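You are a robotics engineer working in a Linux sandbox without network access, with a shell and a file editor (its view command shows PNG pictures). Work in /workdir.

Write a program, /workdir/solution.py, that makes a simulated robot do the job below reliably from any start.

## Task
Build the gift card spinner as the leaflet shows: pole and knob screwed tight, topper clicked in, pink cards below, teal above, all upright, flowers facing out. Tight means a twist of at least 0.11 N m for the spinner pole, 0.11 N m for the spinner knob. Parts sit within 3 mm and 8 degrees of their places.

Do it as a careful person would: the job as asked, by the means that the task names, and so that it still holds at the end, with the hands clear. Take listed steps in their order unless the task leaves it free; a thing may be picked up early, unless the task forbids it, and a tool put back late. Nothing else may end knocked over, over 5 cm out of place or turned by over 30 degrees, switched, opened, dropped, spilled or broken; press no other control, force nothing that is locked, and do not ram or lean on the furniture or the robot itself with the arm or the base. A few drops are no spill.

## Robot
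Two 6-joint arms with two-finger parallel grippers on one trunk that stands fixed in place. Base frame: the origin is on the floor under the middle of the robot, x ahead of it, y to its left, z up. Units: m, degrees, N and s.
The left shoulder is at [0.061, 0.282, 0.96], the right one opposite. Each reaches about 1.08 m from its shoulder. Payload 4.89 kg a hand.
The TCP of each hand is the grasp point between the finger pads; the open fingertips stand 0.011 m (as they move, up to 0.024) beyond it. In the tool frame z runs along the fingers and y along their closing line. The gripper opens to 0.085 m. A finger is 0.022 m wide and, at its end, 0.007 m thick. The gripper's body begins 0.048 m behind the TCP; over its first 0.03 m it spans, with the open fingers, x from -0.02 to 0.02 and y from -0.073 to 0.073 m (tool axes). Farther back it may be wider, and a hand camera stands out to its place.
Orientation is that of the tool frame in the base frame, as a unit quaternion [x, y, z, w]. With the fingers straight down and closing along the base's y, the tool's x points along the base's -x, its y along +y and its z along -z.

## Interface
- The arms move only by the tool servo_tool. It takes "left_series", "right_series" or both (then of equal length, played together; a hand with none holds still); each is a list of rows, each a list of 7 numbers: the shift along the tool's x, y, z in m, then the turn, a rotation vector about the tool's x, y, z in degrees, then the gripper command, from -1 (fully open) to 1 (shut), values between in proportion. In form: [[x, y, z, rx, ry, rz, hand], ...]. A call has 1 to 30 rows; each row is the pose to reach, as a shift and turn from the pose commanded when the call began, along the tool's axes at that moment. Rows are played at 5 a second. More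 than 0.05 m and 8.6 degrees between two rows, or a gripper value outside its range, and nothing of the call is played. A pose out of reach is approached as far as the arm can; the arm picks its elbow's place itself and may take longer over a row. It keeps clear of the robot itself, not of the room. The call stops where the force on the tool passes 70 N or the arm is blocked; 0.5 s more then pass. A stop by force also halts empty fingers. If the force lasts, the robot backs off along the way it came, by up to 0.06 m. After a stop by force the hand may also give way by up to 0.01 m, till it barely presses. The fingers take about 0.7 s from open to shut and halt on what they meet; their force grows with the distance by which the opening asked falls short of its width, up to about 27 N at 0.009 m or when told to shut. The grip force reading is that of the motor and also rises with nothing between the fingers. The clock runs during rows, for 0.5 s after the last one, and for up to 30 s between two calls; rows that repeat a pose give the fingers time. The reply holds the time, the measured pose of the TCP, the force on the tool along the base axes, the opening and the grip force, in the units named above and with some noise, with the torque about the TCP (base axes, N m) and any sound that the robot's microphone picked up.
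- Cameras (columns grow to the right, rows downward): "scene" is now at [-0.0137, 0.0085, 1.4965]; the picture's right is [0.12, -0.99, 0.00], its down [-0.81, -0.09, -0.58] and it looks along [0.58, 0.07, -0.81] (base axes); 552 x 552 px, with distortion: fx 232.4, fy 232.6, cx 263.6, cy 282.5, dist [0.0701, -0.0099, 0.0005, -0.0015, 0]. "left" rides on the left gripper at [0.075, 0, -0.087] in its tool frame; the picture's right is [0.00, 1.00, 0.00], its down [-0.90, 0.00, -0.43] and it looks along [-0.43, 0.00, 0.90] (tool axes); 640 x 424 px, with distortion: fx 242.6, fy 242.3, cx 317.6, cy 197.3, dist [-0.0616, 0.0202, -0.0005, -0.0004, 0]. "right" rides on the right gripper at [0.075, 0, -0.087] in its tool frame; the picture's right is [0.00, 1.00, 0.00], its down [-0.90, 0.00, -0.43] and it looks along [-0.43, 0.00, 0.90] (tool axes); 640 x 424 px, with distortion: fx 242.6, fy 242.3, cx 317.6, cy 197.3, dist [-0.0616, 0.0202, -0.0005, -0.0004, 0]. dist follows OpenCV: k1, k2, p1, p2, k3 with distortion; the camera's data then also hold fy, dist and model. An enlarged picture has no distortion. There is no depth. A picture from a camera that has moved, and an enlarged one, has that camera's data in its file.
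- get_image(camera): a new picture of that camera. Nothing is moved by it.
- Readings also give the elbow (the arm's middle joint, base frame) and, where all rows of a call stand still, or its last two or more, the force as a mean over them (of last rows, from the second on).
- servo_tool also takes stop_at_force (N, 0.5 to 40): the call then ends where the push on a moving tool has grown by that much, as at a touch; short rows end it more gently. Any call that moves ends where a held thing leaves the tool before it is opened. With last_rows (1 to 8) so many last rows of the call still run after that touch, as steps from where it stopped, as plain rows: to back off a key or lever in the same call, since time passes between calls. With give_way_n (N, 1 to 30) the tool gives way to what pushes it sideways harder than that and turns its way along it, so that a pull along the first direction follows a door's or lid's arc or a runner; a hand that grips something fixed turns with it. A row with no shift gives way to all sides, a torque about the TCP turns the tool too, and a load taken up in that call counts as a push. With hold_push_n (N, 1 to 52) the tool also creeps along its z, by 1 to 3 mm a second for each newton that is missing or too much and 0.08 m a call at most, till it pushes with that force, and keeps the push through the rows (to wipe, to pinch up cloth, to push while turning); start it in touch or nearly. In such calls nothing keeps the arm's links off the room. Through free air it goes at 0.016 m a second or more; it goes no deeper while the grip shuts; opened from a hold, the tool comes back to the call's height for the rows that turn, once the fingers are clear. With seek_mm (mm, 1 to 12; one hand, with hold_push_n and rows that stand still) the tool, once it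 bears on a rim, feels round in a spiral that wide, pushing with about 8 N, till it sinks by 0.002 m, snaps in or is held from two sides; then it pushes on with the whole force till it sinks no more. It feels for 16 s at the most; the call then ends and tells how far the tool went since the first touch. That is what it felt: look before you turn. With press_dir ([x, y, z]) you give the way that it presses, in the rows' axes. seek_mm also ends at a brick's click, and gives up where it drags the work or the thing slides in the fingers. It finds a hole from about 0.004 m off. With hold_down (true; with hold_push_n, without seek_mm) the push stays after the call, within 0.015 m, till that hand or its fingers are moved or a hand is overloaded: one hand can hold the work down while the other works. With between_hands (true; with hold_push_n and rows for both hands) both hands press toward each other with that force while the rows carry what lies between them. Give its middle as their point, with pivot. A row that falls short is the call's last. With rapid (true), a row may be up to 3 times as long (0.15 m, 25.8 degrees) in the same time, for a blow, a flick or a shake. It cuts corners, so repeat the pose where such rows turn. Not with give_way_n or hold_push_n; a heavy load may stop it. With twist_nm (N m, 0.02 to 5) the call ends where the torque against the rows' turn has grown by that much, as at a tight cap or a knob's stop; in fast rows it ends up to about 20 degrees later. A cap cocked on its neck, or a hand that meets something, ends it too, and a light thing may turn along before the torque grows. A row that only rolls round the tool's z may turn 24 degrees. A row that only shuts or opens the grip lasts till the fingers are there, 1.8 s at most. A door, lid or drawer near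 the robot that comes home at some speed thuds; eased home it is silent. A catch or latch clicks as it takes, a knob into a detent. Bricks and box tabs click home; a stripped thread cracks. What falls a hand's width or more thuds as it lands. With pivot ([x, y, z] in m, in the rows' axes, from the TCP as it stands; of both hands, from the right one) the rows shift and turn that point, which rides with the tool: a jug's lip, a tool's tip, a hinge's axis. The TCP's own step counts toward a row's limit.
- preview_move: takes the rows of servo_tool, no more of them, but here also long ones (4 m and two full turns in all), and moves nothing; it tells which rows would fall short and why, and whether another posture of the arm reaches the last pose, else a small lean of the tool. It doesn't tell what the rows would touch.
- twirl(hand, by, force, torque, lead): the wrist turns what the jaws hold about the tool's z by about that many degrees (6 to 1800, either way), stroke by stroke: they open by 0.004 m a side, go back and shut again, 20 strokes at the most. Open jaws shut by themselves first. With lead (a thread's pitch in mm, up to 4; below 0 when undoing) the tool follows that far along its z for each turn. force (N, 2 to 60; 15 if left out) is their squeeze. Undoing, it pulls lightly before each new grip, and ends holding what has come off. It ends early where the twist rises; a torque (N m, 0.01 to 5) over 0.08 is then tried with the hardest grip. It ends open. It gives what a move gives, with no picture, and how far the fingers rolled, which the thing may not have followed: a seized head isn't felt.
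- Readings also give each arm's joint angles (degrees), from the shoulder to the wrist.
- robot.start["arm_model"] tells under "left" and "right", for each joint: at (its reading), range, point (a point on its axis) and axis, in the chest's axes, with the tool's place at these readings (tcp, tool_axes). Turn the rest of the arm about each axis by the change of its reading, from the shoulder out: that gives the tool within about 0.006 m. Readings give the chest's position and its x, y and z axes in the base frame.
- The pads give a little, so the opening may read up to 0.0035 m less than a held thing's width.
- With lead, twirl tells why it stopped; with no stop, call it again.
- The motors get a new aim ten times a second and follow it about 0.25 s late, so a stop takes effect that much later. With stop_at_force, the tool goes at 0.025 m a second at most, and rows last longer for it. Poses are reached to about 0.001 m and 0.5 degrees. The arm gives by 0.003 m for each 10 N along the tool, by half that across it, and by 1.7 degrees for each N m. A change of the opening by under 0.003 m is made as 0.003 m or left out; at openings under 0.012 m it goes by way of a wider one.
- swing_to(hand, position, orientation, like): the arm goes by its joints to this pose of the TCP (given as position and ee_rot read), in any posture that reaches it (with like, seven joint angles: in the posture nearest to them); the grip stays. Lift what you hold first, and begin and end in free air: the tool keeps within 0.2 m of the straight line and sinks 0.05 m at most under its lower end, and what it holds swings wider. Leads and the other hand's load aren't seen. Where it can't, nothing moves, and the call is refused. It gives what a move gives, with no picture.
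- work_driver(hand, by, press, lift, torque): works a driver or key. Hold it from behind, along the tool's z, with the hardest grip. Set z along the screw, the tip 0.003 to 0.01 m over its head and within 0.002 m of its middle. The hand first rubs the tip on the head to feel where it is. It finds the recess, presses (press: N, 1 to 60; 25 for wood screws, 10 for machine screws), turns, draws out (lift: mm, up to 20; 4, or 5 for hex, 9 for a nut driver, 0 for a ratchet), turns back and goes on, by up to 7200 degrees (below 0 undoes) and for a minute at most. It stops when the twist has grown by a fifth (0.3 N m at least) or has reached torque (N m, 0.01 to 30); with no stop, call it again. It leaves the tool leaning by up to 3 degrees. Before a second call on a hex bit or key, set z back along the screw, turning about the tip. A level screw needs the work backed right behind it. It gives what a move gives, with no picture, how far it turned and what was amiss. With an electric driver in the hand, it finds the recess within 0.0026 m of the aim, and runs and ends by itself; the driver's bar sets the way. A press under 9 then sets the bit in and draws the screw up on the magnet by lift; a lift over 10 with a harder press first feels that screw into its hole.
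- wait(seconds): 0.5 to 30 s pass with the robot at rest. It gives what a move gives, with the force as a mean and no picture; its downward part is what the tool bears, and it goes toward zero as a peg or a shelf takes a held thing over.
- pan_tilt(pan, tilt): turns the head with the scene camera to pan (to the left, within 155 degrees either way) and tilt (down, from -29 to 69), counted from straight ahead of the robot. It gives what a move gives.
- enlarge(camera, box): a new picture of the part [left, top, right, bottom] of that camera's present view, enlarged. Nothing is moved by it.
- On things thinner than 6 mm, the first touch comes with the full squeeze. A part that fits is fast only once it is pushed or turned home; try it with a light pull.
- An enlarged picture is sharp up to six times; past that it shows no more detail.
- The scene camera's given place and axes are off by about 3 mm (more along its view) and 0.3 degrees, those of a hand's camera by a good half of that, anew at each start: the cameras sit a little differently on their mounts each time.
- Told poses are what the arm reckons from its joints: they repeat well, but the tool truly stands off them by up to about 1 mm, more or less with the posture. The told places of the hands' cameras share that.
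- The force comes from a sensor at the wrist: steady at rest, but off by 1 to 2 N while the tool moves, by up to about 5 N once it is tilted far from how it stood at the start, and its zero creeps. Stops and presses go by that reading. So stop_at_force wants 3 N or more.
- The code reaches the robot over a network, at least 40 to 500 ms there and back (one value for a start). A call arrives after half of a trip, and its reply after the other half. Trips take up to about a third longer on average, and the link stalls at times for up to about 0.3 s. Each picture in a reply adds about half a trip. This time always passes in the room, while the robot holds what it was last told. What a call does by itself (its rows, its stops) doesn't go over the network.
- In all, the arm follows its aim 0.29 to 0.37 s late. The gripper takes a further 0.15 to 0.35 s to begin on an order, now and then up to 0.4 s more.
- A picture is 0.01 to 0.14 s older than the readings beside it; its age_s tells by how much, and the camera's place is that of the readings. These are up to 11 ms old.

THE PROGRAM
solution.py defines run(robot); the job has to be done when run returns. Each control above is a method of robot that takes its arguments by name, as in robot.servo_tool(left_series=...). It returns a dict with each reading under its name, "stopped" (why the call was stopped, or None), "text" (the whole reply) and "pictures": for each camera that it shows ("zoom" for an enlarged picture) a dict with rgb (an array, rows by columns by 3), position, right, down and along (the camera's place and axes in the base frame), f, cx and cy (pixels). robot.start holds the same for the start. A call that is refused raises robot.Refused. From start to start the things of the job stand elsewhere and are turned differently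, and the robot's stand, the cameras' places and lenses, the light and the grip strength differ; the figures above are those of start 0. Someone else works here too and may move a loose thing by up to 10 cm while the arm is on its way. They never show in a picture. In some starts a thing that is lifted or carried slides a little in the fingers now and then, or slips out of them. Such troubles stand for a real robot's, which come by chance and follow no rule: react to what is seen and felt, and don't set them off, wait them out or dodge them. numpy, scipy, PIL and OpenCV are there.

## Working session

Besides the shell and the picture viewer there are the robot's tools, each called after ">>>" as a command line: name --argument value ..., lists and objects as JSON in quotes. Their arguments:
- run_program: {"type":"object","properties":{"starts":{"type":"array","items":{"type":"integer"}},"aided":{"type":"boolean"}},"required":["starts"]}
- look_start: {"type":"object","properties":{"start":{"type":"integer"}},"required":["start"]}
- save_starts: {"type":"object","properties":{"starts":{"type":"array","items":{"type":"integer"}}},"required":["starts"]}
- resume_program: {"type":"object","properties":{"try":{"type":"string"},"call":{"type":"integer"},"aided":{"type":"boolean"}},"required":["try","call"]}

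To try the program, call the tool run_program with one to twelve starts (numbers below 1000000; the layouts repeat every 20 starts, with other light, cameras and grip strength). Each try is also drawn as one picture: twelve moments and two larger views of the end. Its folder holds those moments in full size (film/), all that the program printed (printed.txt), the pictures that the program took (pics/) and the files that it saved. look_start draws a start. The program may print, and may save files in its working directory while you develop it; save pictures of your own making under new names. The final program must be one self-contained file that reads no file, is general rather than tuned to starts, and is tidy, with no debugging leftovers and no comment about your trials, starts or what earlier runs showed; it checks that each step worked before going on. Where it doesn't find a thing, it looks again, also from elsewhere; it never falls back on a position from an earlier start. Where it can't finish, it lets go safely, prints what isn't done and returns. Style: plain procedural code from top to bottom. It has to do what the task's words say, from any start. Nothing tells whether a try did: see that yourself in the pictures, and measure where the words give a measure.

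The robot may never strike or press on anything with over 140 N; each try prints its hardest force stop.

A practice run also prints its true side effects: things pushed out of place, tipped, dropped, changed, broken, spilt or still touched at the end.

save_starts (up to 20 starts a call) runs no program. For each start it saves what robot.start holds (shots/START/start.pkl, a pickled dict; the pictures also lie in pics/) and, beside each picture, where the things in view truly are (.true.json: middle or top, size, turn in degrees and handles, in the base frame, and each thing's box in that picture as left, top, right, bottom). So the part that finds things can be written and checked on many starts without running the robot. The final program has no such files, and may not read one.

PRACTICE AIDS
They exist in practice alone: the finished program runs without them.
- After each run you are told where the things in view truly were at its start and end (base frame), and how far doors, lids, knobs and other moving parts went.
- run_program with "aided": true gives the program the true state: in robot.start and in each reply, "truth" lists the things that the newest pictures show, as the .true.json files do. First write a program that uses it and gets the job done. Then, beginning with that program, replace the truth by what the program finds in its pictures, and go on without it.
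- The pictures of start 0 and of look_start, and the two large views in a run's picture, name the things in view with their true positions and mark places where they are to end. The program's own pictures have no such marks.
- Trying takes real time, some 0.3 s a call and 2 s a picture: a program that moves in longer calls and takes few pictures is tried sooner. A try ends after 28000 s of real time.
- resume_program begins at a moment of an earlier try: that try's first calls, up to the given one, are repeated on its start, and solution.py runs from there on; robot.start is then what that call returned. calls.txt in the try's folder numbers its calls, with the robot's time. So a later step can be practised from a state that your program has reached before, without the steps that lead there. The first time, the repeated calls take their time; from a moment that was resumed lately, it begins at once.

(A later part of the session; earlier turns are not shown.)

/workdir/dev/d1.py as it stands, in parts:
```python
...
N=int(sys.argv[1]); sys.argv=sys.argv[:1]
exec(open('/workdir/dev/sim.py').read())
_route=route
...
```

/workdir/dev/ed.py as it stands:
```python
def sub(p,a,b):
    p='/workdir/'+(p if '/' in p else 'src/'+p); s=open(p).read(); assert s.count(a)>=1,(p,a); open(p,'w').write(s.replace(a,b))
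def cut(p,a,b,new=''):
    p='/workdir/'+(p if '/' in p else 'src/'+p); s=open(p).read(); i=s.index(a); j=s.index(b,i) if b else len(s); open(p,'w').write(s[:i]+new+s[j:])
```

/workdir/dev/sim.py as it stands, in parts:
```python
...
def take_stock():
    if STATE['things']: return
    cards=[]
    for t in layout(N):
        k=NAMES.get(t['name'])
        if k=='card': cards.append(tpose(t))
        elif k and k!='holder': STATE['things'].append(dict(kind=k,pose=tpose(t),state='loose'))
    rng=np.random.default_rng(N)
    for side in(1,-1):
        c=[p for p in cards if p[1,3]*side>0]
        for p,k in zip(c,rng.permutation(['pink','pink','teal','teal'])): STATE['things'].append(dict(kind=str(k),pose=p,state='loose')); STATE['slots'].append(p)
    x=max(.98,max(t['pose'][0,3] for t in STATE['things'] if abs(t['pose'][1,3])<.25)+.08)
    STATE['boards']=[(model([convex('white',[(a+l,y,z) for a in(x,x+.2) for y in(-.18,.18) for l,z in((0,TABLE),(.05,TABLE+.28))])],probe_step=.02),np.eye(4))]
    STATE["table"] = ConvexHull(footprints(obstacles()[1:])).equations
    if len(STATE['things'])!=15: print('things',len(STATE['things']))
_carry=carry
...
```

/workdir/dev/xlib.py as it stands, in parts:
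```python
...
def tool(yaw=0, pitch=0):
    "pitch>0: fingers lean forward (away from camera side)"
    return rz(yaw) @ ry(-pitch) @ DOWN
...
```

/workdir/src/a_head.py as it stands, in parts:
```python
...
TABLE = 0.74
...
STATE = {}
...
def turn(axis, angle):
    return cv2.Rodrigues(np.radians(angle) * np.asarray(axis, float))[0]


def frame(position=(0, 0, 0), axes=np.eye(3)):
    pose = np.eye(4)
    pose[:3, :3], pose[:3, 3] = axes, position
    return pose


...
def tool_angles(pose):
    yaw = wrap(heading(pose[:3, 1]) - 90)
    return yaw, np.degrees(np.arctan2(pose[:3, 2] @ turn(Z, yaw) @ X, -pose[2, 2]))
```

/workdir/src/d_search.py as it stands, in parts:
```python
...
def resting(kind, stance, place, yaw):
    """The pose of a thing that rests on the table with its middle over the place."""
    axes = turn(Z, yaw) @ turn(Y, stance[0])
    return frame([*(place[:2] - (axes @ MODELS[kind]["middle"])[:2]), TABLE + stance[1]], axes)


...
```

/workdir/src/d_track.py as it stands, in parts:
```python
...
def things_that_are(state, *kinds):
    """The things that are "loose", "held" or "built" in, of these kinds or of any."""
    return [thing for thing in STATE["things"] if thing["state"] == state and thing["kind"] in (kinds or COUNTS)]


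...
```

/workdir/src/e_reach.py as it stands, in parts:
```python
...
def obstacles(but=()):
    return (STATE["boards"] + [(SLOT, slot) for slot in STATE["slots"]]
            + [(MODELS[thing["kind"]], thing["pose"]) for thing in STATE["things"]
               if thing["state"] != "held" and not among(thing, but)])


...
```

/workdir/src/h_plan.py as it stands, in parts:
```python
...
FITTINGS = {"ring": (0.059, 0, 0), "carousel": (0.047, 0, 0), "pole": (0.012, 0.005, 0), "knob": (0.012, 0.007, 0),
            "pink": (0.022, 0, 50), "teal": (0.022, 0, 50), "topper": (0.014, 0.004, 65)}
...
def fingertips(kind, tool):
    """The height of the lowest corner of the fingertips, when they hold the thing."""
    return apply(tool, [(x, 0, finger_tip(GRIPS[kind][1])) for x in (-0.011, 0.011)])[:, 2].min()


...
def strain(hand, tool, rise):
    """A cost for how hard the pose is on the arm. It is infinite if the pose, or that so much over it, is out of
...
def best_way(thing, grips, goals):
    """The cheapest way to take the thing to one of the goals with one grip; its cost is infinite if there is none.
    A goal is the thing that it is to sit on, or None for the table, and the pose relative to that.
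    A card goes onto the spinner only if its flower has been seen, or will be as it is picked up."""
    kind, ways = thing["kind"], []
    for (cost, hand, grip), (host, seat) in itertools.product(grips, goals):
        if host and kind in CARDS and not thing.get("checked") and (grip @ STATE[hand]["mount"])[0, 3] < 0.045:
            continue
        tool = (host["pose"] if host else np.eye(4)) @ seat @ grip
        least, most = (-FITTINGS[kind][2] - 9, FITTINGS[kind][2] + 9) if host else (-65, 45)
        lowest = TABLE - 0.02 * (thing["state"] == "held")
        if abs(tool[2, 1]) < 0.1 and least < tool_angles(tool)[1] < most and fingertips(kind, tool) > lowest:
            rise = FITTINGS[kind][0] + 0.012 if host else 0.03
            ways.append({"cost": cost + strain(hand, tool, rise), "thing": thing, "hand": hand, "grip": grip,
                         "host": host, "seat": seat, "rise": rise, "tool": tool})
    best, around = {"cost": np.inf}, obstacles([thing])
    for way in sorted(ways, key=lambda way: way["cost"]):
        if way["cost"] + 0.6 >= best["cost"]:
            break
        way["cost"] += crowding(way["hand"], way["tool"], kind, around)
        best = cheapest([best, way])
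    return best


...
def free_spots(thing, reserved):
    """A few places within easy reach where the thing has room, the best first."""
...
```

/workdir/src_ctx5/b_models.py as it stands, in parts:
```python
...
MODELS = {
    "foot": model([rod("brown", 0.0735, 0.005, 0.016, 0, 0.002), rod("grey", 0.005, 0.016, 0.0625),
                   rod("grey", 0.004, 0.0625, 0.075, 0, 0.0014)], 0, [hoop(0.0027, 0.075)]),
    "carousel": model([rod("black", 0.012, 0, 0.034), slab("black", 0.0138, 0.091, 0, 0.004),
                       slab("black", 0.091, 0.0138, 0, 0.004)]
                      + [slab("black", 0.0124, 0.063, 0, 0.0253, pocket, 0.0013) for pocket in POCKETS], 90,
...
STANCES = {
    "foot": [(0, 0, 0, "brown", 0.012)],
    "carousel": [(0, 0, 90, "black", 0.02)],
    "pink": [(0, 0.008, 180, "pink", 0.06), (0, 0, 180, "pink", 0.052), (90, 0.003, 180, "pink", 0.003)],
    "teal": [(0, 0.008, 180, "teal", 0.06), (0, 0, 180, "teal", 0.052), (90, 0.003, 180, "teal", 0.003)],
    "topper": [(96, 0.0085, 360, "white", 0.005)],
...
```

```bash
cd /workdir && export OMP_NUM_THREADS=1 OPENBLAS_NUM_THREADS=1 && python3 - <<'E'
exec(open('dev/ed.py').read())
sub('dev/sim.py',"    if len(STATE['things'])!=15","""    if os.environ.get('M'):
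        def drop(t,stance,extra=np.eye(4)):
            S=free_spots(t,[(MODELS['foot'],frame([.71,0,TABLE]))]); t['pose']=resting(t['kind'],stance,S[rng.integers(len(S))],rng.uniform(0,360))@extra
        P,T=things_that_are('loose','pink'),things_that_are('loose','teal')
        P[0].update(pose=P[0]['pose']@OTHER_END,checked=True); drop(T[0],STANCES['teal'][2],frame(axes=turn(Z,180))); drop(T[1],STANCES['teal'][1],OTHER_END); T[1]['checked']=True
        drop(things_that_are('loose','pole')[0],STANCES['pole'][1]); drop(things_that_are('loose','ring')[0],STANCES['ring'][1]); drop(things_that_are('loose','knob')[0],STANCES['knob'][1],frame(.036*Z,turn(X,180)))
    if len(STATE['things'])!=15""")
E
(M=1 timeout 560 python3 dev/sim.py 0 1 2 3 4 > o1.txt 2>&1 &  M=1 timeout 560 python3 dev/sim.py 10 11 12 13 14 > o2.txt 2>&1; wait); cat o1.txt o2.txt | grep -v "is built" | tr -d "'" | cut -c1-200 | head -50
```

```text
Not done: ring, carousel, pole, pink, pink, pink, pink, carousel, knob, teal, teal, teal, teal, topper
   start 0 {foot: 1, ring: 12} sim 309 cpu 140
Not done: ring, carousel, pole, pink, pink, pink, pink, carousel, knob, teal, teal, teal, teal, topper
   start 1 {caro: 1, foot: 1, ring: 12} sim 331 cpu 147
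Not done: ring, carousel, pole, pink, pink, pink, pink, carousel, knob, teal, teal, teal, teal, topper
   start 2 {foot: 1, ring: 12} sim 313 cpu 100
Not done: ring, carousel, pole, pink, pink, pink, pink, carousel, knob, teal, teal, teal, teal, topper
   start 3 {caro: 1, foot: 1, ring: 12} sim 352 cpu 158
Not done: ring, carousel, pole, pink, pink, pink, pink, carousel, knob, teal, teal, teal, teal, topper
   start 10 {caro: 1, foot: 1, ring: 12} sim 341 cpu 127
Not done: ring, carousel, pole, pink, pink, pink, pink, carousel, knob, teal, teal, teal, teal, topper
   start 11 {caro: 1, foot: 1, ring: 12} sim 340 cpu 68
Not done: ring, carousel, pole, pink, pink, pink, pink, carousel, knob, teal, teal, teal, teal, topper
   start 12 {ring: 12} sim 301 cpu 168
Not done: ring, carousel, pole, pink, pink, pink, pink, carousel, knob, teal, teal, teal, teal, topper
   start 13 {pole: 1, foot: 1, ring: 12} sim 344 cpu 173
```

```bash
cd /workdir && export OMP_NUM_THREADS=1 OPENBLAS_NUM_THREADS=1 && python3 - <<'E'
exec(open('dev/ed.py').read())
cut('h_plan.py','''        lowest = TABLE - 0.02''','''    best, around = {"cost": np.inf}, obstacles([thing])
    for way in sorted''','''        fall = max(TABLE - fingertips(kind, tool), 0)
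        if abs(tool[2, 1]) < 0.1 and least < tool_angles(tool)[1] < most and fall < 0.02:
            rise = FITTINGS[kind][0] + 0.012 if host else 0.03
            ways.append({"cost": cost + strain(hand, tool, rise) + 6000 * fall, "thing": thing, "hand": hand,
                         "grip": grip, "host": host, "seat": seat, "rise": rise, "tool": tool})
''')
E
(M=1 timeout 570 python3 dev/sim.py 0 1 2  > o1.txt 2>&1 &  M=1 V=1 timeout 570 python3 dev/sim.py 10 11 12  > o2.txt 2>&1; wait); cat o1.txt o2.txt | grep -v "is built" | tr -d "'" | cut -c1-200 | head -50
```

```text
Setback: the jaws read 0.044 m on the pink
Setback: the jaws read 0.044 m on the pink
Setback: the jaws read 0.044 m on the pink
Setback: the jaws read 0.044 m on the pink
Setback: the jaws read 0.044 m on the pink
Setback: the jaws read 0.044 m on the pink
Setback: the jaws read 0.044 m on the pink
Setback: the jaws read 0.044 m on the pink
Setback: the jaws read 0.044 m on the pink
Setback: the jaws read 0.044 m on the pink
Setback: the jaws read 0.044 m on the pink
Setback: the jaws read 0.044 m on the pink
Not done: pink, carousel, knob, teal, teal, teal, teal, topper
   start 0 {foot: 1, ring: 3, caro: 1, pole: 2, pink: 15} sim 661 cpu 72
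Setback: the jaws read 0.044 m on the pink
Setback: the jaws read 0.044 m on the pink
Setback: the jaws read 0.044 m on the pink
Setback: the jaws read 0.044 m on the pink
Setback: the jaws read 0.044 m on the pink
Setback: the jaws read 0.044 m on the pink
Setback: the jaws read 0.044 m on the pink
Setback: the jaws read 0.044 m on the pink
Setback: the jaws read 0.044 m on the pink
Setback: the jaws read 0.044 m on the pink
Setback: the jaws read 0.044 m on the pink
Setback: the jaws read 0.044 m on the pink
Not done: pink, carousel, knob, teal, teal, teal, teal, topper
   start 1 {caro: 2, foot: 1, ring: 3, pole: 3, pink: 15} sim 719 cpu 117
Setback: the jaws read 0.044 m on the pink
Setback: the jaws read 0.044 m on the pink
Setback: the jaws read 0.044 m on the pink
Setback: the jaws read 0.044 m on the pink
Setback: the jaws read 0.044 m on the pink
Setback: the jaws read 0.044 m on the pink
Setback: the jaws read 0.044 m on the pink
Setback: the jaws read 0.044 m on the pink
Setback: the jaws read 0.044 m on the pink
Setback: the jaws read 0.044 m on the pink
Setback: the jaws read 0.044 m on the pink
Setback: the jaws read 0.044 m on the pink
Not done: pink, carousel, knob, teal, teal, teal, teal, topper
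   start 2 {foot: 1, ring: 3, caro: 1, pole: 3, pink: 15} sim 677 cpu 106
   carousel left [0.72 0.09] p0 -> [0.67 0.2 ] p0 cost 1.4
   foot left [0.89 0.09] p10 -> [0.71 0.04] p10 cost 2.0
   ring right [ 0.86 -0.19] p30 -> [ 0.68 -0.16] p-60 cost 13.7
   ring right [ 0.68 -0.16] p0 -> spinner p0 cost 4.8
   carousel left [0.67 0.2 ] p0 -> spinner p0 cost 2.1
   pole right [ 0.7  -0.25] p0 -> [0.75 0.15] p0 cost 24.3
   pole left [0.75 0.15] p40 -> [0.69 0.19] p-50 cost 7.5
   pole left [0.69 0.19] p0 -> spinner p0 cost 1.5
```

```bash
cd /workdir && ls && wc -l src/*.py dev/*.py && cat build.sh
```

```text
__pycache__
all.png
build.sh
dev
m.png
m1.png
m2.png
o1.txt
o2.txt
pics
runs
shots
solution.py
src
src_ctx2
src_ctx3
src_ctx4
src_ctx5
start0
tool_layout.py
x1.py
    71 src/a_head.py
   173 src/b_models.py
    30 src/c_aview.py
   150 src/c_fit.py
   168 src/d_search.py
    82 src/d_track.py
   103 src/e_reach.py
   114 src/f_move.py
   134 src/g_survey.py
   180 src/h_plan.py
   251 src/i_handle.py
   121 src/j_job.py
    26 dev/colours.py
    13 dev/d1.py
     4 dev/ed.py
    14 dev/fake.py
    28 dev/layouts.py
    69 dev/lib.py
   110 dev/log.py
     9 dev/mont.py
    10 dev/recal.py
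    42 dev/replay.py
    12 dev/show.py
    68 dev/sim.py
    14 dev/t1.py
    13 dev/t10.py
    16 dev/t11.py
    20 dev/t12.py
    18 dev/t13.py
     7 dev/t14.py
    21 dev/t15.py
    19 dev/t16.py
    17 dev/t17.py
    26 dev/t18.py
    24 dev/t19.py
    26 dev/t2.py
    19 dev/t20.py
    17 dev/t21.py
    33 dev/t22.py
    15 dev/t3.py
    26 dev/t4.py
    21 dev/t5.py
    24 dev/t6.py
     9 dev/t7.py
     7 dev/t8.py
    21 dev/t9.py
    33 dev/tune.py
    27 dev/x2.py
     9 dev/x3.py
    79 dev/xlib.py
    42 dev/xlib2.py
     8 dev/z1.py
  2593 total
#!/bin/sh
# build.sh            -> final solution.py
# build.sh dev [file] -> with logging (and another run())
cd /workdir
if [ "$1" = dev ]; then cat src/*.py dev/log.py $2 > solution.py; else cat src/*.py > solution.py; fi
python -m py_compile solution.py && wc -l solution.py
```

```bash
cd /workdir && cat dev/sim.py
```

```text
# kinematic dry run of the planner: sim.py starts...
__name__='x'
exec(open('/workdir/dev/layouts.py').read())
import pickle, traceback, os
class Refused(Exception): pass
class Fake:
    Refused=Refused
    def __init__(s,n):
        s.start=pickle.load(open(f'/workdir/shots/{n}/start.pkl','rb')); s.r={k:v for k,v in s.start.items() if k!='pictures'}; s.t=0; s.minclear=1
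    def pose(s,h): return frame(s.r[h+'_position'],Rotation.from_quat(s.r[h+'_ee_rot']).as_matrix())
    def servo_tool(s,**k):
        h='left' if 'left_series' in k else 'right'; rows=np.array(k[h+'_series']); p0=s.pose(h); last=np.eye(4)
        assert len(rows)<=30
        for r in rows:
            q=frame(r[:3],Rotation.from_rotvec(r[3:6],degrees=True).as_matrix()); d=inverse(last)@q; last=q
            if np.linalg.norm(d[:3,3])>.05 or np.degrees(Rotation.from_matrix(d[:3,:3]).magnitude())>8.6: raise Refused('row too long')
            _,st,roll=arm_shape(h,p0@q)
            if st>.8145 or abs(roll)>173: print('   REACH',h,round(st,3),round(roll))
        p=p0@last; s.t+=len(rows)*.2+.8
        s.r=dict(s.r); s.r[h+'_position']=p[:3,3]; s.r[h+'_ee_rot']=Rotation.from_matrix(p[:3,:3]).as_quat(); w=(1-rows[-1,6])/2*.085
        for t in STATE['things']:
            if t['state']=='held' and t['hand']==h or np.linalg.norm(apply(t['pose'],GRIPS.get(t['kind'],(9,))[0]*Z)-p[:3,3])<.025: w=max(w,GRIPS[t['kind']][1])
        s.r[h+'_grip_width']=w; s.r['stopped']=None; s.r['text']='snap'
        return s.r
    def twirl(s,**k): s.t+=120; return {**s.r,'stopped':'torque'}
def calibrate(h): pass
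def look_at(h,*t):
    for thing in things_that_are("held"): thing["pose"] = tool_of(thing["hand"]) @ thing["held"]
    return {'tool':tool_of(h)}
def measure(*a): return 1
_hos=height_off_seat
def height_off_seat(way): _hos(way); return 0
def right_way_round(t,v):
    if t['kind'] in CARDS and apply(inverse(t['pose']),(v['tool']@STATE[[h for h in HANDS if np.allclose(tool_of(h),v['tool'])][0]]['mount'])[:3,3])[0]>.03: t['checked']=True
    return t['pose']
def take_stock():
    if STATE['things']: return
    cards=[]
    for t in layout(N):
        k=NAMES.get(t['name'])
        if k=='card': cards.append(tpose(t))
        elif k and k!='holder': STATE['things'].append(dict(kind=k,pose=tpose(t),state='loose'))
    rng=np.random.default_rng(N)
    for side in(1,-1):
        c=[p for p in cards if p[1,3]*side>0]
        for p,k in zip(c,rng.permutation(['pink','pink','teal','teal'])): STATE['things'].append(dict(kind=str(k),pose=p,state='loose')); STATE['slots'].append(p)
    x=max(.98,max(t['pose'][0,3] for t in STATE['things'] if abs(t['pose'][1,3])<.25)+.08)
    STATE['boards']=[(model([convex('white',[(a+l,y,z) for a in(x,x+.2) for y in(-.18,.18) for l,z in((0,TABLE),(.05,TABLE+.28))])],probe_step=.02),np.eye(4))]
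    STATE["table"] = ConvexHull(footprints(obstacles()[1:])).equations
    if os.environ.get('M'):
        def drop(t,stance,extra=np.eye(4)):
            S=free_spots(t,[(MODELS['foot'],frame([.71,0,TABLE]))]); t['pose']=resting(t['kind'],stance,S[rng.integers(len(S))],rng.uniform(0,360))@extra
        P,T=things_that_are('loose','pink'),things_that_are('loose','teal')
        P[0].update(pose=P[0]['pose']@OTHER_END,checked=True); drop(T[0],STANCES['teal'][2],frame(axes=turn(Z,180))); drop(T[1],STANCES['teal'][1],OTHER_END); T[1]['checked']=True
        drop(things_that_are('loose','pole')[0],STANCES['pole'][1]); drop(things_that_are('loose','ring')[0],STANCES['ring'][1]); drop(things_that_are('loose','knob')[0],STANCES['knob'][1],frame(.036*Z,turn(X,180)))
    if len(STATE['things'])!=15: print('things',len(STATE['things']))
_carry=carry
def carry(way):
    t=way['thing']; a=tool_angles(t['pose']@way['grip']); b=tool_angles(way['tool'])
    COUNT[t['kind'][:4]]=COUNT.get(t['kind'][:4],0)+1
    if VERB: print(f"   {t['kind']} {way['hand']} {t['pose'][:2,3].round(2)} p{a[1]:.0f} -> {'spinner' if way['host'] else way['seat'][:2,3].round(2)} p{b[1]:.0f} cost {way['cost']:.1f}")
    return _carry(way)
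VERB=os.environ.get('V')
for N in map(int,sys.argv[1:]):
    COUNT={}; t0=time.time(); R=Fake(N)
    try: run(R)
    except Exception: traceback.print_exc()
    print('   start',N,COUNT,'sim %.0f cpu %.0f'%(R.t,time.time()-t0),flush=True)
```

```bash
cd /workdir && cat src/a_head.py src/b_models.py src/c_aview.py src/c_fit.py
```

```text
"""Builds the gift card spinner: ring, carousel, pole, pink cards, carousel, knob, teal cards, topper.

Every part is a small 3-D model whose edges are fitted to the hand cameras' pictures, on the table,
in the fingers and on the spinner. Moves are checked against the arms' reach and against all things
seen. Lengths are in m, angles in degrees, poses are 4 x 4 matrices in the base frame.
"""
import functools
import itertools

import cv2
import numpy as np
from scipy import ndimage
from scipy.spatial import ConvexHull, cKDTree
from scipy.spatial.transform import Rotation
from scipy.special import expit

TABLE = 0.74
HANDS = {"left": 1, "right": -1}
X, Y, Z = np.eye(3)
WIDE = 0.085

# What the program knows: the robot, its last reading, the things and obstacles seen, and each hand's state.
STATE = {}


class Trouble(Exception):
    """A step did not work; the text says what was seen or felt."""


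# ---------------------------------------------------------------- poses

def turn(axis, angle):
    return cv2.Rodrigues(np.radians(angle) * np.asarray(axis, float))[0]


def frame(position=(0, 0, 0), axes=np.eye(3)):
    pose = np.eye(4)
    pose[:3, :3], pose[:3, 3] = axes, position
    return pose


def apply(pose, points):
    return np.asarray(points) @ pose[:3, :3].T + pose[:3, 3]


def inverse(pose):
    return np.linalg.inv(pose)


def wrap(angle, period=360):
    return (angle + period / 2) % period - period / 2


def heading(direction):
    return np.degrees(np.arctan2(direction[1], direction[0]))


def apart(a, b):
    return np.hypot(a[0] - b[0], a[1] - b[1])


def tool_pose(position, yaw=0, pitch=0):
    """The jaws close level; with pitch above 0 the fingers lean away from the camera's side."""
    return frame(position, turn(Z, yaw) @ turn(Y, 180 - pitch))


def tool_angles(pose):
    yaw = wrap(heading(pose[:3, 1]) - 90)
    return yaw, np.degrees(np.arctan2(pose[:3, 2] @ turn(Z, yaw) @ X, -pose[2, 2]))


# ---------------------------------------------------------------- models of the things

# The materials, and how much a step in brightness counts at their outlines beside a step in colour.
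COLOURS = {"grey": 0.6, "white": 0.5, "black": 0.6, "pink": 0.3, "teal": 0.3, "brown": 0.12, "pale": 1.0}
# Pale wood is much like the table, so its edges count less.
PALE = list(COLOURS).index("pale")


def edge_samples(start, end, face_a, face_b, coarsest, colour):
    """Points along an edge, with its direction, the normals of its two faces, the length that each stands for, and
    the size of the coarsest pixels that show it where it is not on the outline."""
    length = np.linalg.norm(end - start)
    count = max(1, round(length / 0.0025))
    return [[*(start + (end - start) * share), *(end - start) / length, *face_a, *face_b, coarsest, length / count,
             list(COLOURS).index(colour)] for share in (np.arange(count) + 0.5) / count]


def line(face, corners, coarsest=1.0):
    """A line that shows on a face, such as the rim of a hole."""
    return [sample for start, end in itertools.pairwise(np.array(corners))
            for sample in edge_samples(start, end, face, face, coarsest, "grey")]


def hoop(radius, height, face=Z):
    return line(face, circle(radius, height)[np.arange(-1, 24)])


def convex(colour, corners):
    hull = ConvexHull(corners)
    normals, samples = hull.equations[:, :3], []
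    for i, (triangle, neighbours) in enumerate(zip(hull.simplices, hull.neighbors)):
        for k, j in enumerate(neighbours):
            if j > i and normals[i] @ normals[j] < 0.9999:
                start, end = hull.points[np.delete(triangle, k)]
                samples += edge_samples(start, end, normals[i], normals[j], normals[i] @ normals[j] < 0.5, colour)
    return {"planes": np.unique(hull.equations.round(7), axis=0), "corners": hull.points[hull.vertices],
            "samples": samples, "colour": colour}


def circle(radius, height, count=24):
    angles = np.linspace(0, 2 * np.pi, count, endpoint=False)
    radius *= 3 / (2 + np.cos(angles[1] / 2))
    return np.c_[radius * np.cos(angles), radius * np.sin(angles), np.full(count, height)]


def rod(colour, radius, low, high, bevel_low=0.0, bevel_high=0.0):
    rings = {(radius - bevel_low, low), (radius, low + bevel_low), (radius, high - bevel_high),
             (radius - bevel_high, high)}
    return convex(colour, np.vstack([circle(*ring, 64 if radius > 0.05 else 24) for ring in sorted(rings)]))


def slab(colour, depth, width, low, high, pose=np.eye(4), flare=0.0):
    return convex(colour, apply(pose, [(i * (depth + more) / 2, j * (width + more) / 2, z) for i in (-1, 1)
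                                       for j in (-1, 1) for z, more in ((low, 0), (high, flare))]))


def model(pieces, period=360, lines=(), probe_step=0.007):
    """The period is the turn about its z after which the thing has the same shape; 0 if it is round.
    Its edges serve to fit it to pictures; its probes and planes serve to measure gaps."""
    samples = np.vstack([piece["samples"] for piece in pieces] + list(lines))
    points, solids = samples[:, :3], [piece["planes"] for piece in pieces]
    probes = np.vstack([points[np.unique(np.floor(points / probe_step), axis=0, return_index=True)[1]]]
                       + [piece["corners"][::1 + len(piece["corners"]) // 24] for piece in pieces])
    low, high = points.min(0), points.max(0)
    return {"points": points, "along": samples[:, 3:6], "face_a": samples[:, 6:9], "face_b": samples[:, 9:12],
            "coarsest": samples[:, 12], "length": samples[:, 13], "colour": samples[:, 14].astype(int),
            "pieces": pieces, "solids": solids, "planes": np.vstack(solids), "probes": probes,
            "starts": np.cumsum([0] + [len(planes) for planes in solids[:-1]]), "period": period,
            "middle": (low + high) / 2, "radius": np.linalg.norm(points - (low + high) / 2, axis=1).max()}


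def joined(shapes, poses):
    """The edges and solids of several shapes, each at its pose, as one shape."""
    pairs = list(zip(shapes, poses))
    whole = {key: np.concatenate([shape[key] for shape in shapes]) for key in ("coarsest", "length", "colour")}
    for key in ("along", "face_a", "face_b"):
        whole[key] = np.vstack([shape[key] @ pose[:3, :3].T for shape, pose in pairs])
    whole["points"] = np.vstack([apply(pose, shape["points"]) for shape, pose in pairs])
    whole["solids"] = [planes @ inverse(pose) for shape, pose in pairs for planes in shape["solids"]]
    return {**whole, "middle": apply(poses[0], shapes[0]["middle"])}


def distances(shape, pose, points):
    """How far the points are outside a shape, at least; below 0 inside."""
    heights = apply(inverse(pose), points) @ shape["planes"][:, :3].T + shape["planes"][:, 3]
    return np.maximum.reduceat(heights, shape["starts"], axis=1).min(1)


def gap(shape_a, pose_a, shape_b, pose_b):
    rough = (np.linalg.norm(apply(pose_a, shape_a["middle"]) - apply(pose_b, shape_b["middle"]))
             - shape_a["radius"] - shape_b["radius"])
    if rough > 0.03:
        return rough
    return min(distances(shape_a, pose_a, apply(pose_b, shape_b["probes"])).min(),
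               distances(shape_b, pose_b, apply(pose_a, shape_a["probes"])).min())


def flower():
    """The lines of the flower on a card's face."""
    petal = np.array([(0, 3.4, 8.5), (0, 3.7, 12), (0, 2.8, 15.5), (0, 1.3, 17.8), (0, 0, 18.5)]) / 1000
    shapes = [petal * [1, side, 1] @ turn(X, angle) for angle in range(0, 360, 45) for side in (1, -1)]
    heart = circle(0.0045, 0, 12)[np.arange(-1, 12), ::-1]
    return [line(X, corners + [0.003, 0, 0.051], 0.0005) for corners in shapes + [heart]]


POCKETS = [frame(axes=turn(Z, 90 * i)) @ frame([0.0517, 0, 0]) for i in range(4)]
MODELS = {
    "foot": model([rod("brown", 0.0735, 0.005, 0.016, 0, 0.002), rod("grey", 0.005, 0.016, 0.0625),
                   rod("grey", 0.004, 0.0625, 0.075, 0, 0.0014)], 0, [hoop(0.0027, 0.075)]),
    "carousel": model([rod("black", 0.012, 0, 0.034), slab("black", 0.0138, 0.091, 0, 0.004),
                       slab("black", 0.091, 0.0138, 0, 0.004)]
                      + [slab("black", 0.0124, 0.063, 0, 0.0253, pocket, 0.0013) for pocket in POCKETS], 90,
                      [hoop(0.00525, 0.033), hoop(0.00625, 0.034)]),
    "pink": model([slab("pink", 0.0053, 0.0551, 0.0003, 0.076)], 180, flower()),
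    "teal": model([slab("teal", 0.0053, 0.0551, 0.0003, 0.076)], 180, flower()),
    "topper": model([slab("white", 0.0055, 0.0551, 0.0195, 0.0549), rod("pale", 0.007, 0.0143, 0.02),
                     rod("pale", 0.0028, 0.0005, 0.0143, 0.0017)], 180),
    "ring": model([rod("white", 0.015, 0, 0.012, 0.0006, 0.0006)], 0,
                  [hoop(0.00525, 0.011), hoop(0.00625, 0.012), hoop(0.0147, 0.0117)]),
    "pole": model([rod("pale", 0.0124, 0, 0.08), rod("grey", 0.005, 0.08, 0.1145),
                   rod("grey", 0.004, 0.1145, 0.127, 0, 0.0014)], 0, [hoop(0.0027, 0.127)]),
    "block": model([slab("brown", 0.044, 0.044, 0, 0.022)], 90),
    "knob": model([rod("brown", 0.0138, 0, 0.036, 0.0006, 0.0006)], 0),
}
SLOT = model([slab("pale", 0.046, 0.08, -0.008, 0), slab("pale", 0.014, 0.065, 0, 0.016)])
CARDS = ("pink", "teal")
COUNTS = {"foot": 1, "carousel": 2, "pink": 4, "teal": 4, "topper": 1, "ring": 1, "pole": 1, "knob": 1, "block": 1}

# The ways in which a thing can rest: its turn about its y, the height of its origin over the table, the turn about
# the vertical after which it looks the same, and the colour and height of the section by which it is searched for.
STANCES = {
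    "foot": [(0, 0, 0, "brown", 0.012)],
    "carousel": [(0, 0, 90, "black", 0.02)],
    "pink": [(0, 0.008, 180, "pink", 0.077), (0, 0, 180, "pink", 0.069), (90, 0.003, 180, "pink", 0.003)],
    "teal": [(0, 0.008, 180, "teal", 0.077), (0, 0, 180, "teal", 0.069), (90, 0.003, 180, "teal", 0.003)],
    "topper": [(96, 0.0085, 360, "white", 0.005)],
    "ring": [(0, 0, 0, "white", 0.008), (90, 0.015, 180, "white", 0.015)],
    "pole": [(0, 0, 0, "pale", 0.04), (90, 0.0125, 360, "grey", 0.0125)],
    "block": [(0, 0, 90, "brown", 0.015)],
    "knob": [(90, 0.014, 180, "brown", 0.014), (0, 0, 0, "brown", 0.02)],
}


# The edges of the wide open finger pads that the hand's camera sees, in the tool frame.
PAD_LINES = [(X, [(11, 43.55, -26), (11, 43.55, 7), (11, 48.55, 7), (11, 48.55, -26)]),
             (X, [(11, 52.1, -27), (11, 52.1, -6)]), (-Y, [(-7, 42.5, 11.4), (6, 42.5, 11.4)]),
             (-Y, [(10.4, 42.5, 6), (10.4, 42.5, -25.9), (-11.35, 42.5, -25.9), (-11.35, 42.5, 7)])]
PADS = model([slab("black", 0.04, 0.076, -0.085, -0.048) | {"samples": np.zeros((0, 15))}],
             lines=[line(face * mirror, np.array(corners) * mirror / 1000)
                    for face, corners in PAD_LINES for mirror in ([1, 1, 1], [1, -1, 1])])


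def finger_tip(opening):
    """How far the fingertips stand beyond the TCP."""
    return np.sqrt(0.05715 ** 2 - (opening / 2 - 0.005) ** 2) - 0.0328


@functools.cache
def hand_model(millimetres):
    """The gripper at an opening, in the tool frame. The last two pieces, neck and camera, are never in view."""
    inner, tip = millimetres / 2000, finger_tip(millimetres / 1000)
    pad = [(inner, tip - 0.04), (inner + 0.018, tip - 0.04), (inner + 0.0075, tip), (inner, tip)]
    links = [(0.004, -0.08), (0.06, -0.08), (max(0.062, inner + 0.031), -0.055), (inner + 0.022, tip - 0.034),
             (inner + 0.007, tip - 0.034)]
    palm = [(x * half, y * 0.038, z) for half, z in ((0.02, -0.085), (0.02, -0.06), (0.004, -0.048))
            for x in (-1, 1) for y in (-1, 1)]
    pieces = [convex("black", [(x, side * y, z) for y, z in section for x in (-half, half)])
              for section, half in ((pad, 0.011), (links, 0.02)) for side in (1, -1)] + [convex("black", palm)]
    camera = frame([0.075, 0, -0.087], turn(Y, -25.6))
    return model(pieces + [rod("black", 0.04, -0.22, -0.078), slab("black", 0.048, 0.048, -0.03, 0.003, camera)],
                 probe_step=0.05)


# ---------------------------------------------------------------- pictures

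def colour_maps(image):
    """How much each pixel looks like each material. The image is divided by the table's colour."""
    logs = np.log(cv2.GaussianBlur(image, (0, 0), 0.8) + 0.03)
    light, red, blue = logs.mean(2), logs[..., 0] - logs[..., 1], logs[..., 2] - logs[..., 1]
    grey = expit((blue - 0.15) / 0.03) * expit((red + 0.45) / 0.04) * expit((-0.02 - red) / 0.03)
    bright = 0.6 * expit((light - 0.25) / 0.08) + 0.4 * expit((light + 0.35) / 0.08)
    return {"grey": grey, "white": grey * bright, "black": grey * expit(-(light + 0.1) / 0.1),
            "pink": expit(red / 0.03) * expit((blue - 0.3) / 0.04), "teal": expit((-0.5 - red) / 0.05),
            "brown": expit((red - 0.06) / 0.02) * expit((0.22 - blue) / 0.03),
            "pale": expit((0.1 - np.abs(red)) / 0.03) * expit((0.18 - np.abs(blue + 0.03)) / 0.03)}


def make_view(picture, tool, mount, hand_solids, table_colour):
    rgb, camera = picture["rgb"].astype(np.float32), tool @ mount
    view = {"f": picture["f"], "centre": np.array([picture["cx"], picture["cy"]]), "pose": camera,
            "into": inverse(camera), "tool": tool, "hand": (hand_solids, tool), "image": rgb}
    columns, rows = np.meshgrid(np.arange(0, rgb.shape[1] + 4, 4), np.arange(0, rgb.shape[0] + 4, 4))
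    rays = np.c_[(np.c_[columns.ravel(), rows.ravel()] - view["centre"]) / view["f"], np.ones(rows.size)]
    covered = hidden(apply(view["pose"], rays), view["pose"][:3, 3], *view["hand"]).reshape(rows.shape)
    view["past fingers"] = np.float32(~ndimage.binary_dilation(covered))
    if table_colour is None:
        pixels = project(view, np.concatenate(np.meshgrid(np.linspace(0.65, 0.95), np.linspace(-0.3, 0.3), TABLE), 2))
        table_colour = np.median(lookup(rgb, pixels)[on_show(view, pixels)], axis=0)
    view.update(table_colour=table_colour, image=rgb / table_colour)
    view["colours"] = colour_maps(view["image"])
    return view


# ---------------------------------------------------------------- fitting models to pictures

def project(view, points):
    local = apply(view["into"], points)
    return local[..., :2] * (view["f"] / np.maximum(local[..., 2:], 0.01)) + view["centre"]


def lookup(image, pixels):
    """The image's values at pixels, given as rows by columns by (u, v)."""
    return cv2.remap(image, pixels.astype(np.float32), None, cv2.INTER_LINEAR, borderMode=cv2.BORDER_REPLICATE)


def in_picture(view, pixels, border=3):
    return np.all((pixels > border) & (pixels < np.array(view["image"].shape[1::-1]) - 1 - border), axis=-1)


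def on_show(view, pixels):
    return in_picture(view, pixels) & (lookup(view["past fingers"], pixels / 4) > 0.99)


def hidden(points, eye, solids, pose=np.eye(4), behind=False):
    """Which points have one of the solids before them (or, with behind, anywhere on their line of sight)."""
    back = inverse(pose)
    eye = apply(back, eye)
    rays = apply(back, points) - eye
    result = np.zeros(len(rays), bool)
    limit = 9 if behind else 1 - 0.0015 / np.linalg.norm(rays, axis=1)
    for planes in solids:
        rates = planes[:, :3] @ rays.T + 1e-12
        shares = -(planes @ [*eye, 1] + 0.0001)[:, None] / rates
        enter = np.where(rates < 0, shares, 0).max(0)
        result |= (enter < np.where(rates > 0, shares, 9).min(0)) & (enter < limit)
    return result


def outline(shape, pose, view, others=()):
    """The model's edges that the view can show: points, directions, outward normals, lengths, on the rim or not."""
    eye = apply(inverse(pose), view["pose"][:3, 3])
    sight = eye - shape["points"]
    sight /= np.linalg.norm(sight, axis=1)[:, None]
    facing_a, facing_b = np.sum(shape["face_a"] * sight, 1), np.sum(shape["face_b"] * sight, 1)
    contour = (facing_a > 0) != (facing_b > 0)
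    pixel = np.linalg.norm(eye - shape["middle"]) / view["f"]
    keep = np.flatnonzero(contour | (shape["coarsest"] > pixel) & (facing_a > 0.1) & (facing_b > 0.1))
    keep = keep[~hidden(shape["points"][keep], eye, shape["solids"])]
    points = apply(pose, shape["points"][keep])
    seen = in_picture(view, project(view, points))
    for solids, place in (view["hand"], *others):
        if seen.any():
            seen[seen] = ~hidden(points[seen], view["pose"][:3, 3], solids, place)
    keep, points = keep[seen], points[seen]
    out = np.cross(shape["along"][keep], sight[keep])
    foreshortening = np.linalg.norm(out, axis=1) + 1e-9
    out *= (np.sign(np.sum(out * (shape["face_a"] + shape["face_b"])[keep], 1) + 1e-9) / foreshortening)[:, None]
    rim = contour[keep] & ~hidden(shape["points"][keep] + 0.0015 * out, eye, shape["solids"], behind=True)
    return {"points": points, "along": shape["along"][keep] @ pose[:3, :3].T, "out": out @ pose[:3, :3].T,
            "length": shape["length"][keep] * foreshortening, "rim": rim, "colour": shape["colour"][keep]}


def edge_profiles(edges, view, offsets):
    """How much the picture looks like each edge, at each offset along the edge's normal."""
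    across = edges["points"][:, None] + offsets[:, None] * edges["out"][:, None]
    pixels = [project(view, across + slide * edges["along"][:, None] * edges["length"][:, None, None])
              for slide in (0, -0.4, -0.2, 0.2, 0.4)]
    colours = sum(lookup(view["image"], p) for p in pixels) / len(pixels)
    light = colours.mean(2)
    light_weight = np.where(edges["rim"], np.array(list(COLOURS.values()))[edges["colour"]], 1)
    colours -= ((1 - light_weight[:, None]) * light)[..., None]
    pixel = np.linalg.norm(edges["points"].mean(0) - view["pose"][:3, 3]) / view["f"]
    step = offsets[1] - offsets[0]
    width = max(1.2 * pixel, 0.0003, 0.8 * step) / step
    slope = np.linalg.norm(ndimage.gaussian_filter1d(colours, width, axis=1, order=1), axis=2) * width
    level = 0.25 + ndimage.gaussian_filter1d(light, 3 * width, axis=1)
    strength = slope / (slope + level * (0.01 + 0.02 * light_weight[:, None]))
    strength *= (slope / (ndimage.maximum_filter1d(slope, 2 * int(2 * width) + 1, axis=1) + 1e-6)) ** 3
    likeness = sum(lookup(view["colours"][colour], pixels[0]) * (edges["colour"] == i)[:, None]
                   for i, colour in enumerate(COLOURS) if i in edges["colour"])
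    gap = int(max(2.5 * pixel, 0.001) / step + 1)
    inside, outside = (ndimage.shift(likeness, (0, way * gap), order=0, mode="nearest") for way in (1, -1))
    return strength * np.where(edges["rim"][:, None], 0.3 + 0.7 * inside * (1 - 0.5 * outside), 0.6)


def moved(pose, middle, motion):
    """The pose after a shift (motion[:3]) and a turn about the middle (motion[3:], in radians)."""
    axes = cv2.Rodrigues(np.array(motion[3:]))[0]
    return frame(middle + motion[:3] - axes @ middle, axes) @ pose


def shift(direction, span):
    return np.r_[span * np.asarray(direction), 0, 0, 0]


def twist(axis, span):
    return np.r_[0, 0, 0, np.radians(span) * np.asarray(axis)]


def solve_edges(profiles, offsets, rates, weights, amounts, widths):
    """The amounts of motion that bring the edges onto the nearest peaks in their profiles."""
    before, level, after = profiles[:, :-2], profiles[:, 1:-1], profiles[:, 2:]
    rows, columns = np.nonzero((level > before) & (level >= after) & (level > 0.05))
    before, level, after = before[rows, columns], level[rows, columns], after[rows, columns]
    peaks = offsets[columns + 1] + (offsets[1] - offsets[0]) * (after - before) / (4 * level - 2 * (before + after))
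    for width in widths:
        misses = peaks - rates[rows] @ amounts
        near = level ** 2 * np.exp(-0.5 * (misses / width) ** 2)
        trust = weights[rows] * near ** 2 / (np.bincount(rows, near)[rows] + 1e-9)
        pulls = rates[rows].T * trust
        amounts = amounts + np.linalg.solve(pulls @ rates[rows] + 1e-10 * np.eye(len(amounts)), pulls @ misses)
    return amounts


def fit_round(shape, pose, views, freedoms, others, count):
    """The best few poses within the freedoms at which the model's edges lie on the pictures', each with its mark."""
    middle = apply(pose, shape["middle"])
    parts = [(view, outline(shape, pose, view, others)) for view in views]
    parts = [(view, edges) for view, edges in parts if len(edges["points"]) > 5]
    if not parts:
        return [(pose, 0.0)]
    rates = np.vstack([np.c_[edges["out"], np.cross(edges["points"] - middle, edges["out"])] @ freedoms.T
                       for _, edges in parts])
    weights = np.concatenate([edges["length"] * np.where(edges["colour"] == PALE, 0.4, 1) for _, edges in parts])
    weights /= weights.sum()
    offsets = np.linspace(-1, 1, 81) * (np.linalg.norm(rates, axis=1).max() + 0.002)
    step = offsets[1] - offsets[0]
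    profiles = np.vstack([edge_profiles(edges, view, offsets) for view, edges in parts])

    def mark(table, amounts):
        return table[np.arange(len(rates)), np.clip(np.rint(amounts @ rates.T / step + 40), 0, 80).astype(int)] @ weights

    ticks = np.linspace(-1, 1, {1: 41, 2: 31, 3: 13, 4: 9}[len(freedoms)])
    trials = np.stack(np.meshgrid(*[ticks] * len(freedoms)), -1)
    blur = max(0.3 * (ticks[1] - ticks[0]) * np.linalg.norm(rates, axis=1).mean(), step)
    marks = mark(ndimage.gaussian_filter1d(profiles, blur / step, axis=1), trials) * (1 - 0.03 * np.sum(trials ** 2, -1))
    peaks = marks == ndimage.maximum_filter(marks, 3)
    solutions = [solve_edges(profiles, offsets, rates, weights, trial, np.geomspace(2 * blur, max(step, 0.0003), 10))
                 for trial in trials[peaks][np.argsort(-marks[peaks])[:count]]]
    profiles = ndimage.maximum_filter1d(profiles, 2 * int(0.0004 / step) + 1, axis=1)
    return [(moved(pose, middle, amounts @ freedoms), float(mark(profiles, amounts))) for amounts in solutions]


def fit(shape, pose, views, freedoms, others=(), rounds=3, rivals=1):
    """Moves the model within the freedoms (shifts and twists) onto the pictures. Gives its pose and a mark, 0 to 1."""
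    results = [(pose, 0.0)]
    for i in range(rounds):
        results = [result for pose, _ in results
                   for result in fit_round(shape, pose, views, np.array(freedoms) / 3 ** i, others, 1 if i else rivals)]
        results = sorted(results, key=lambda result: -result[1])[:rivals if i < 2 else 1]
    return results[0]
```

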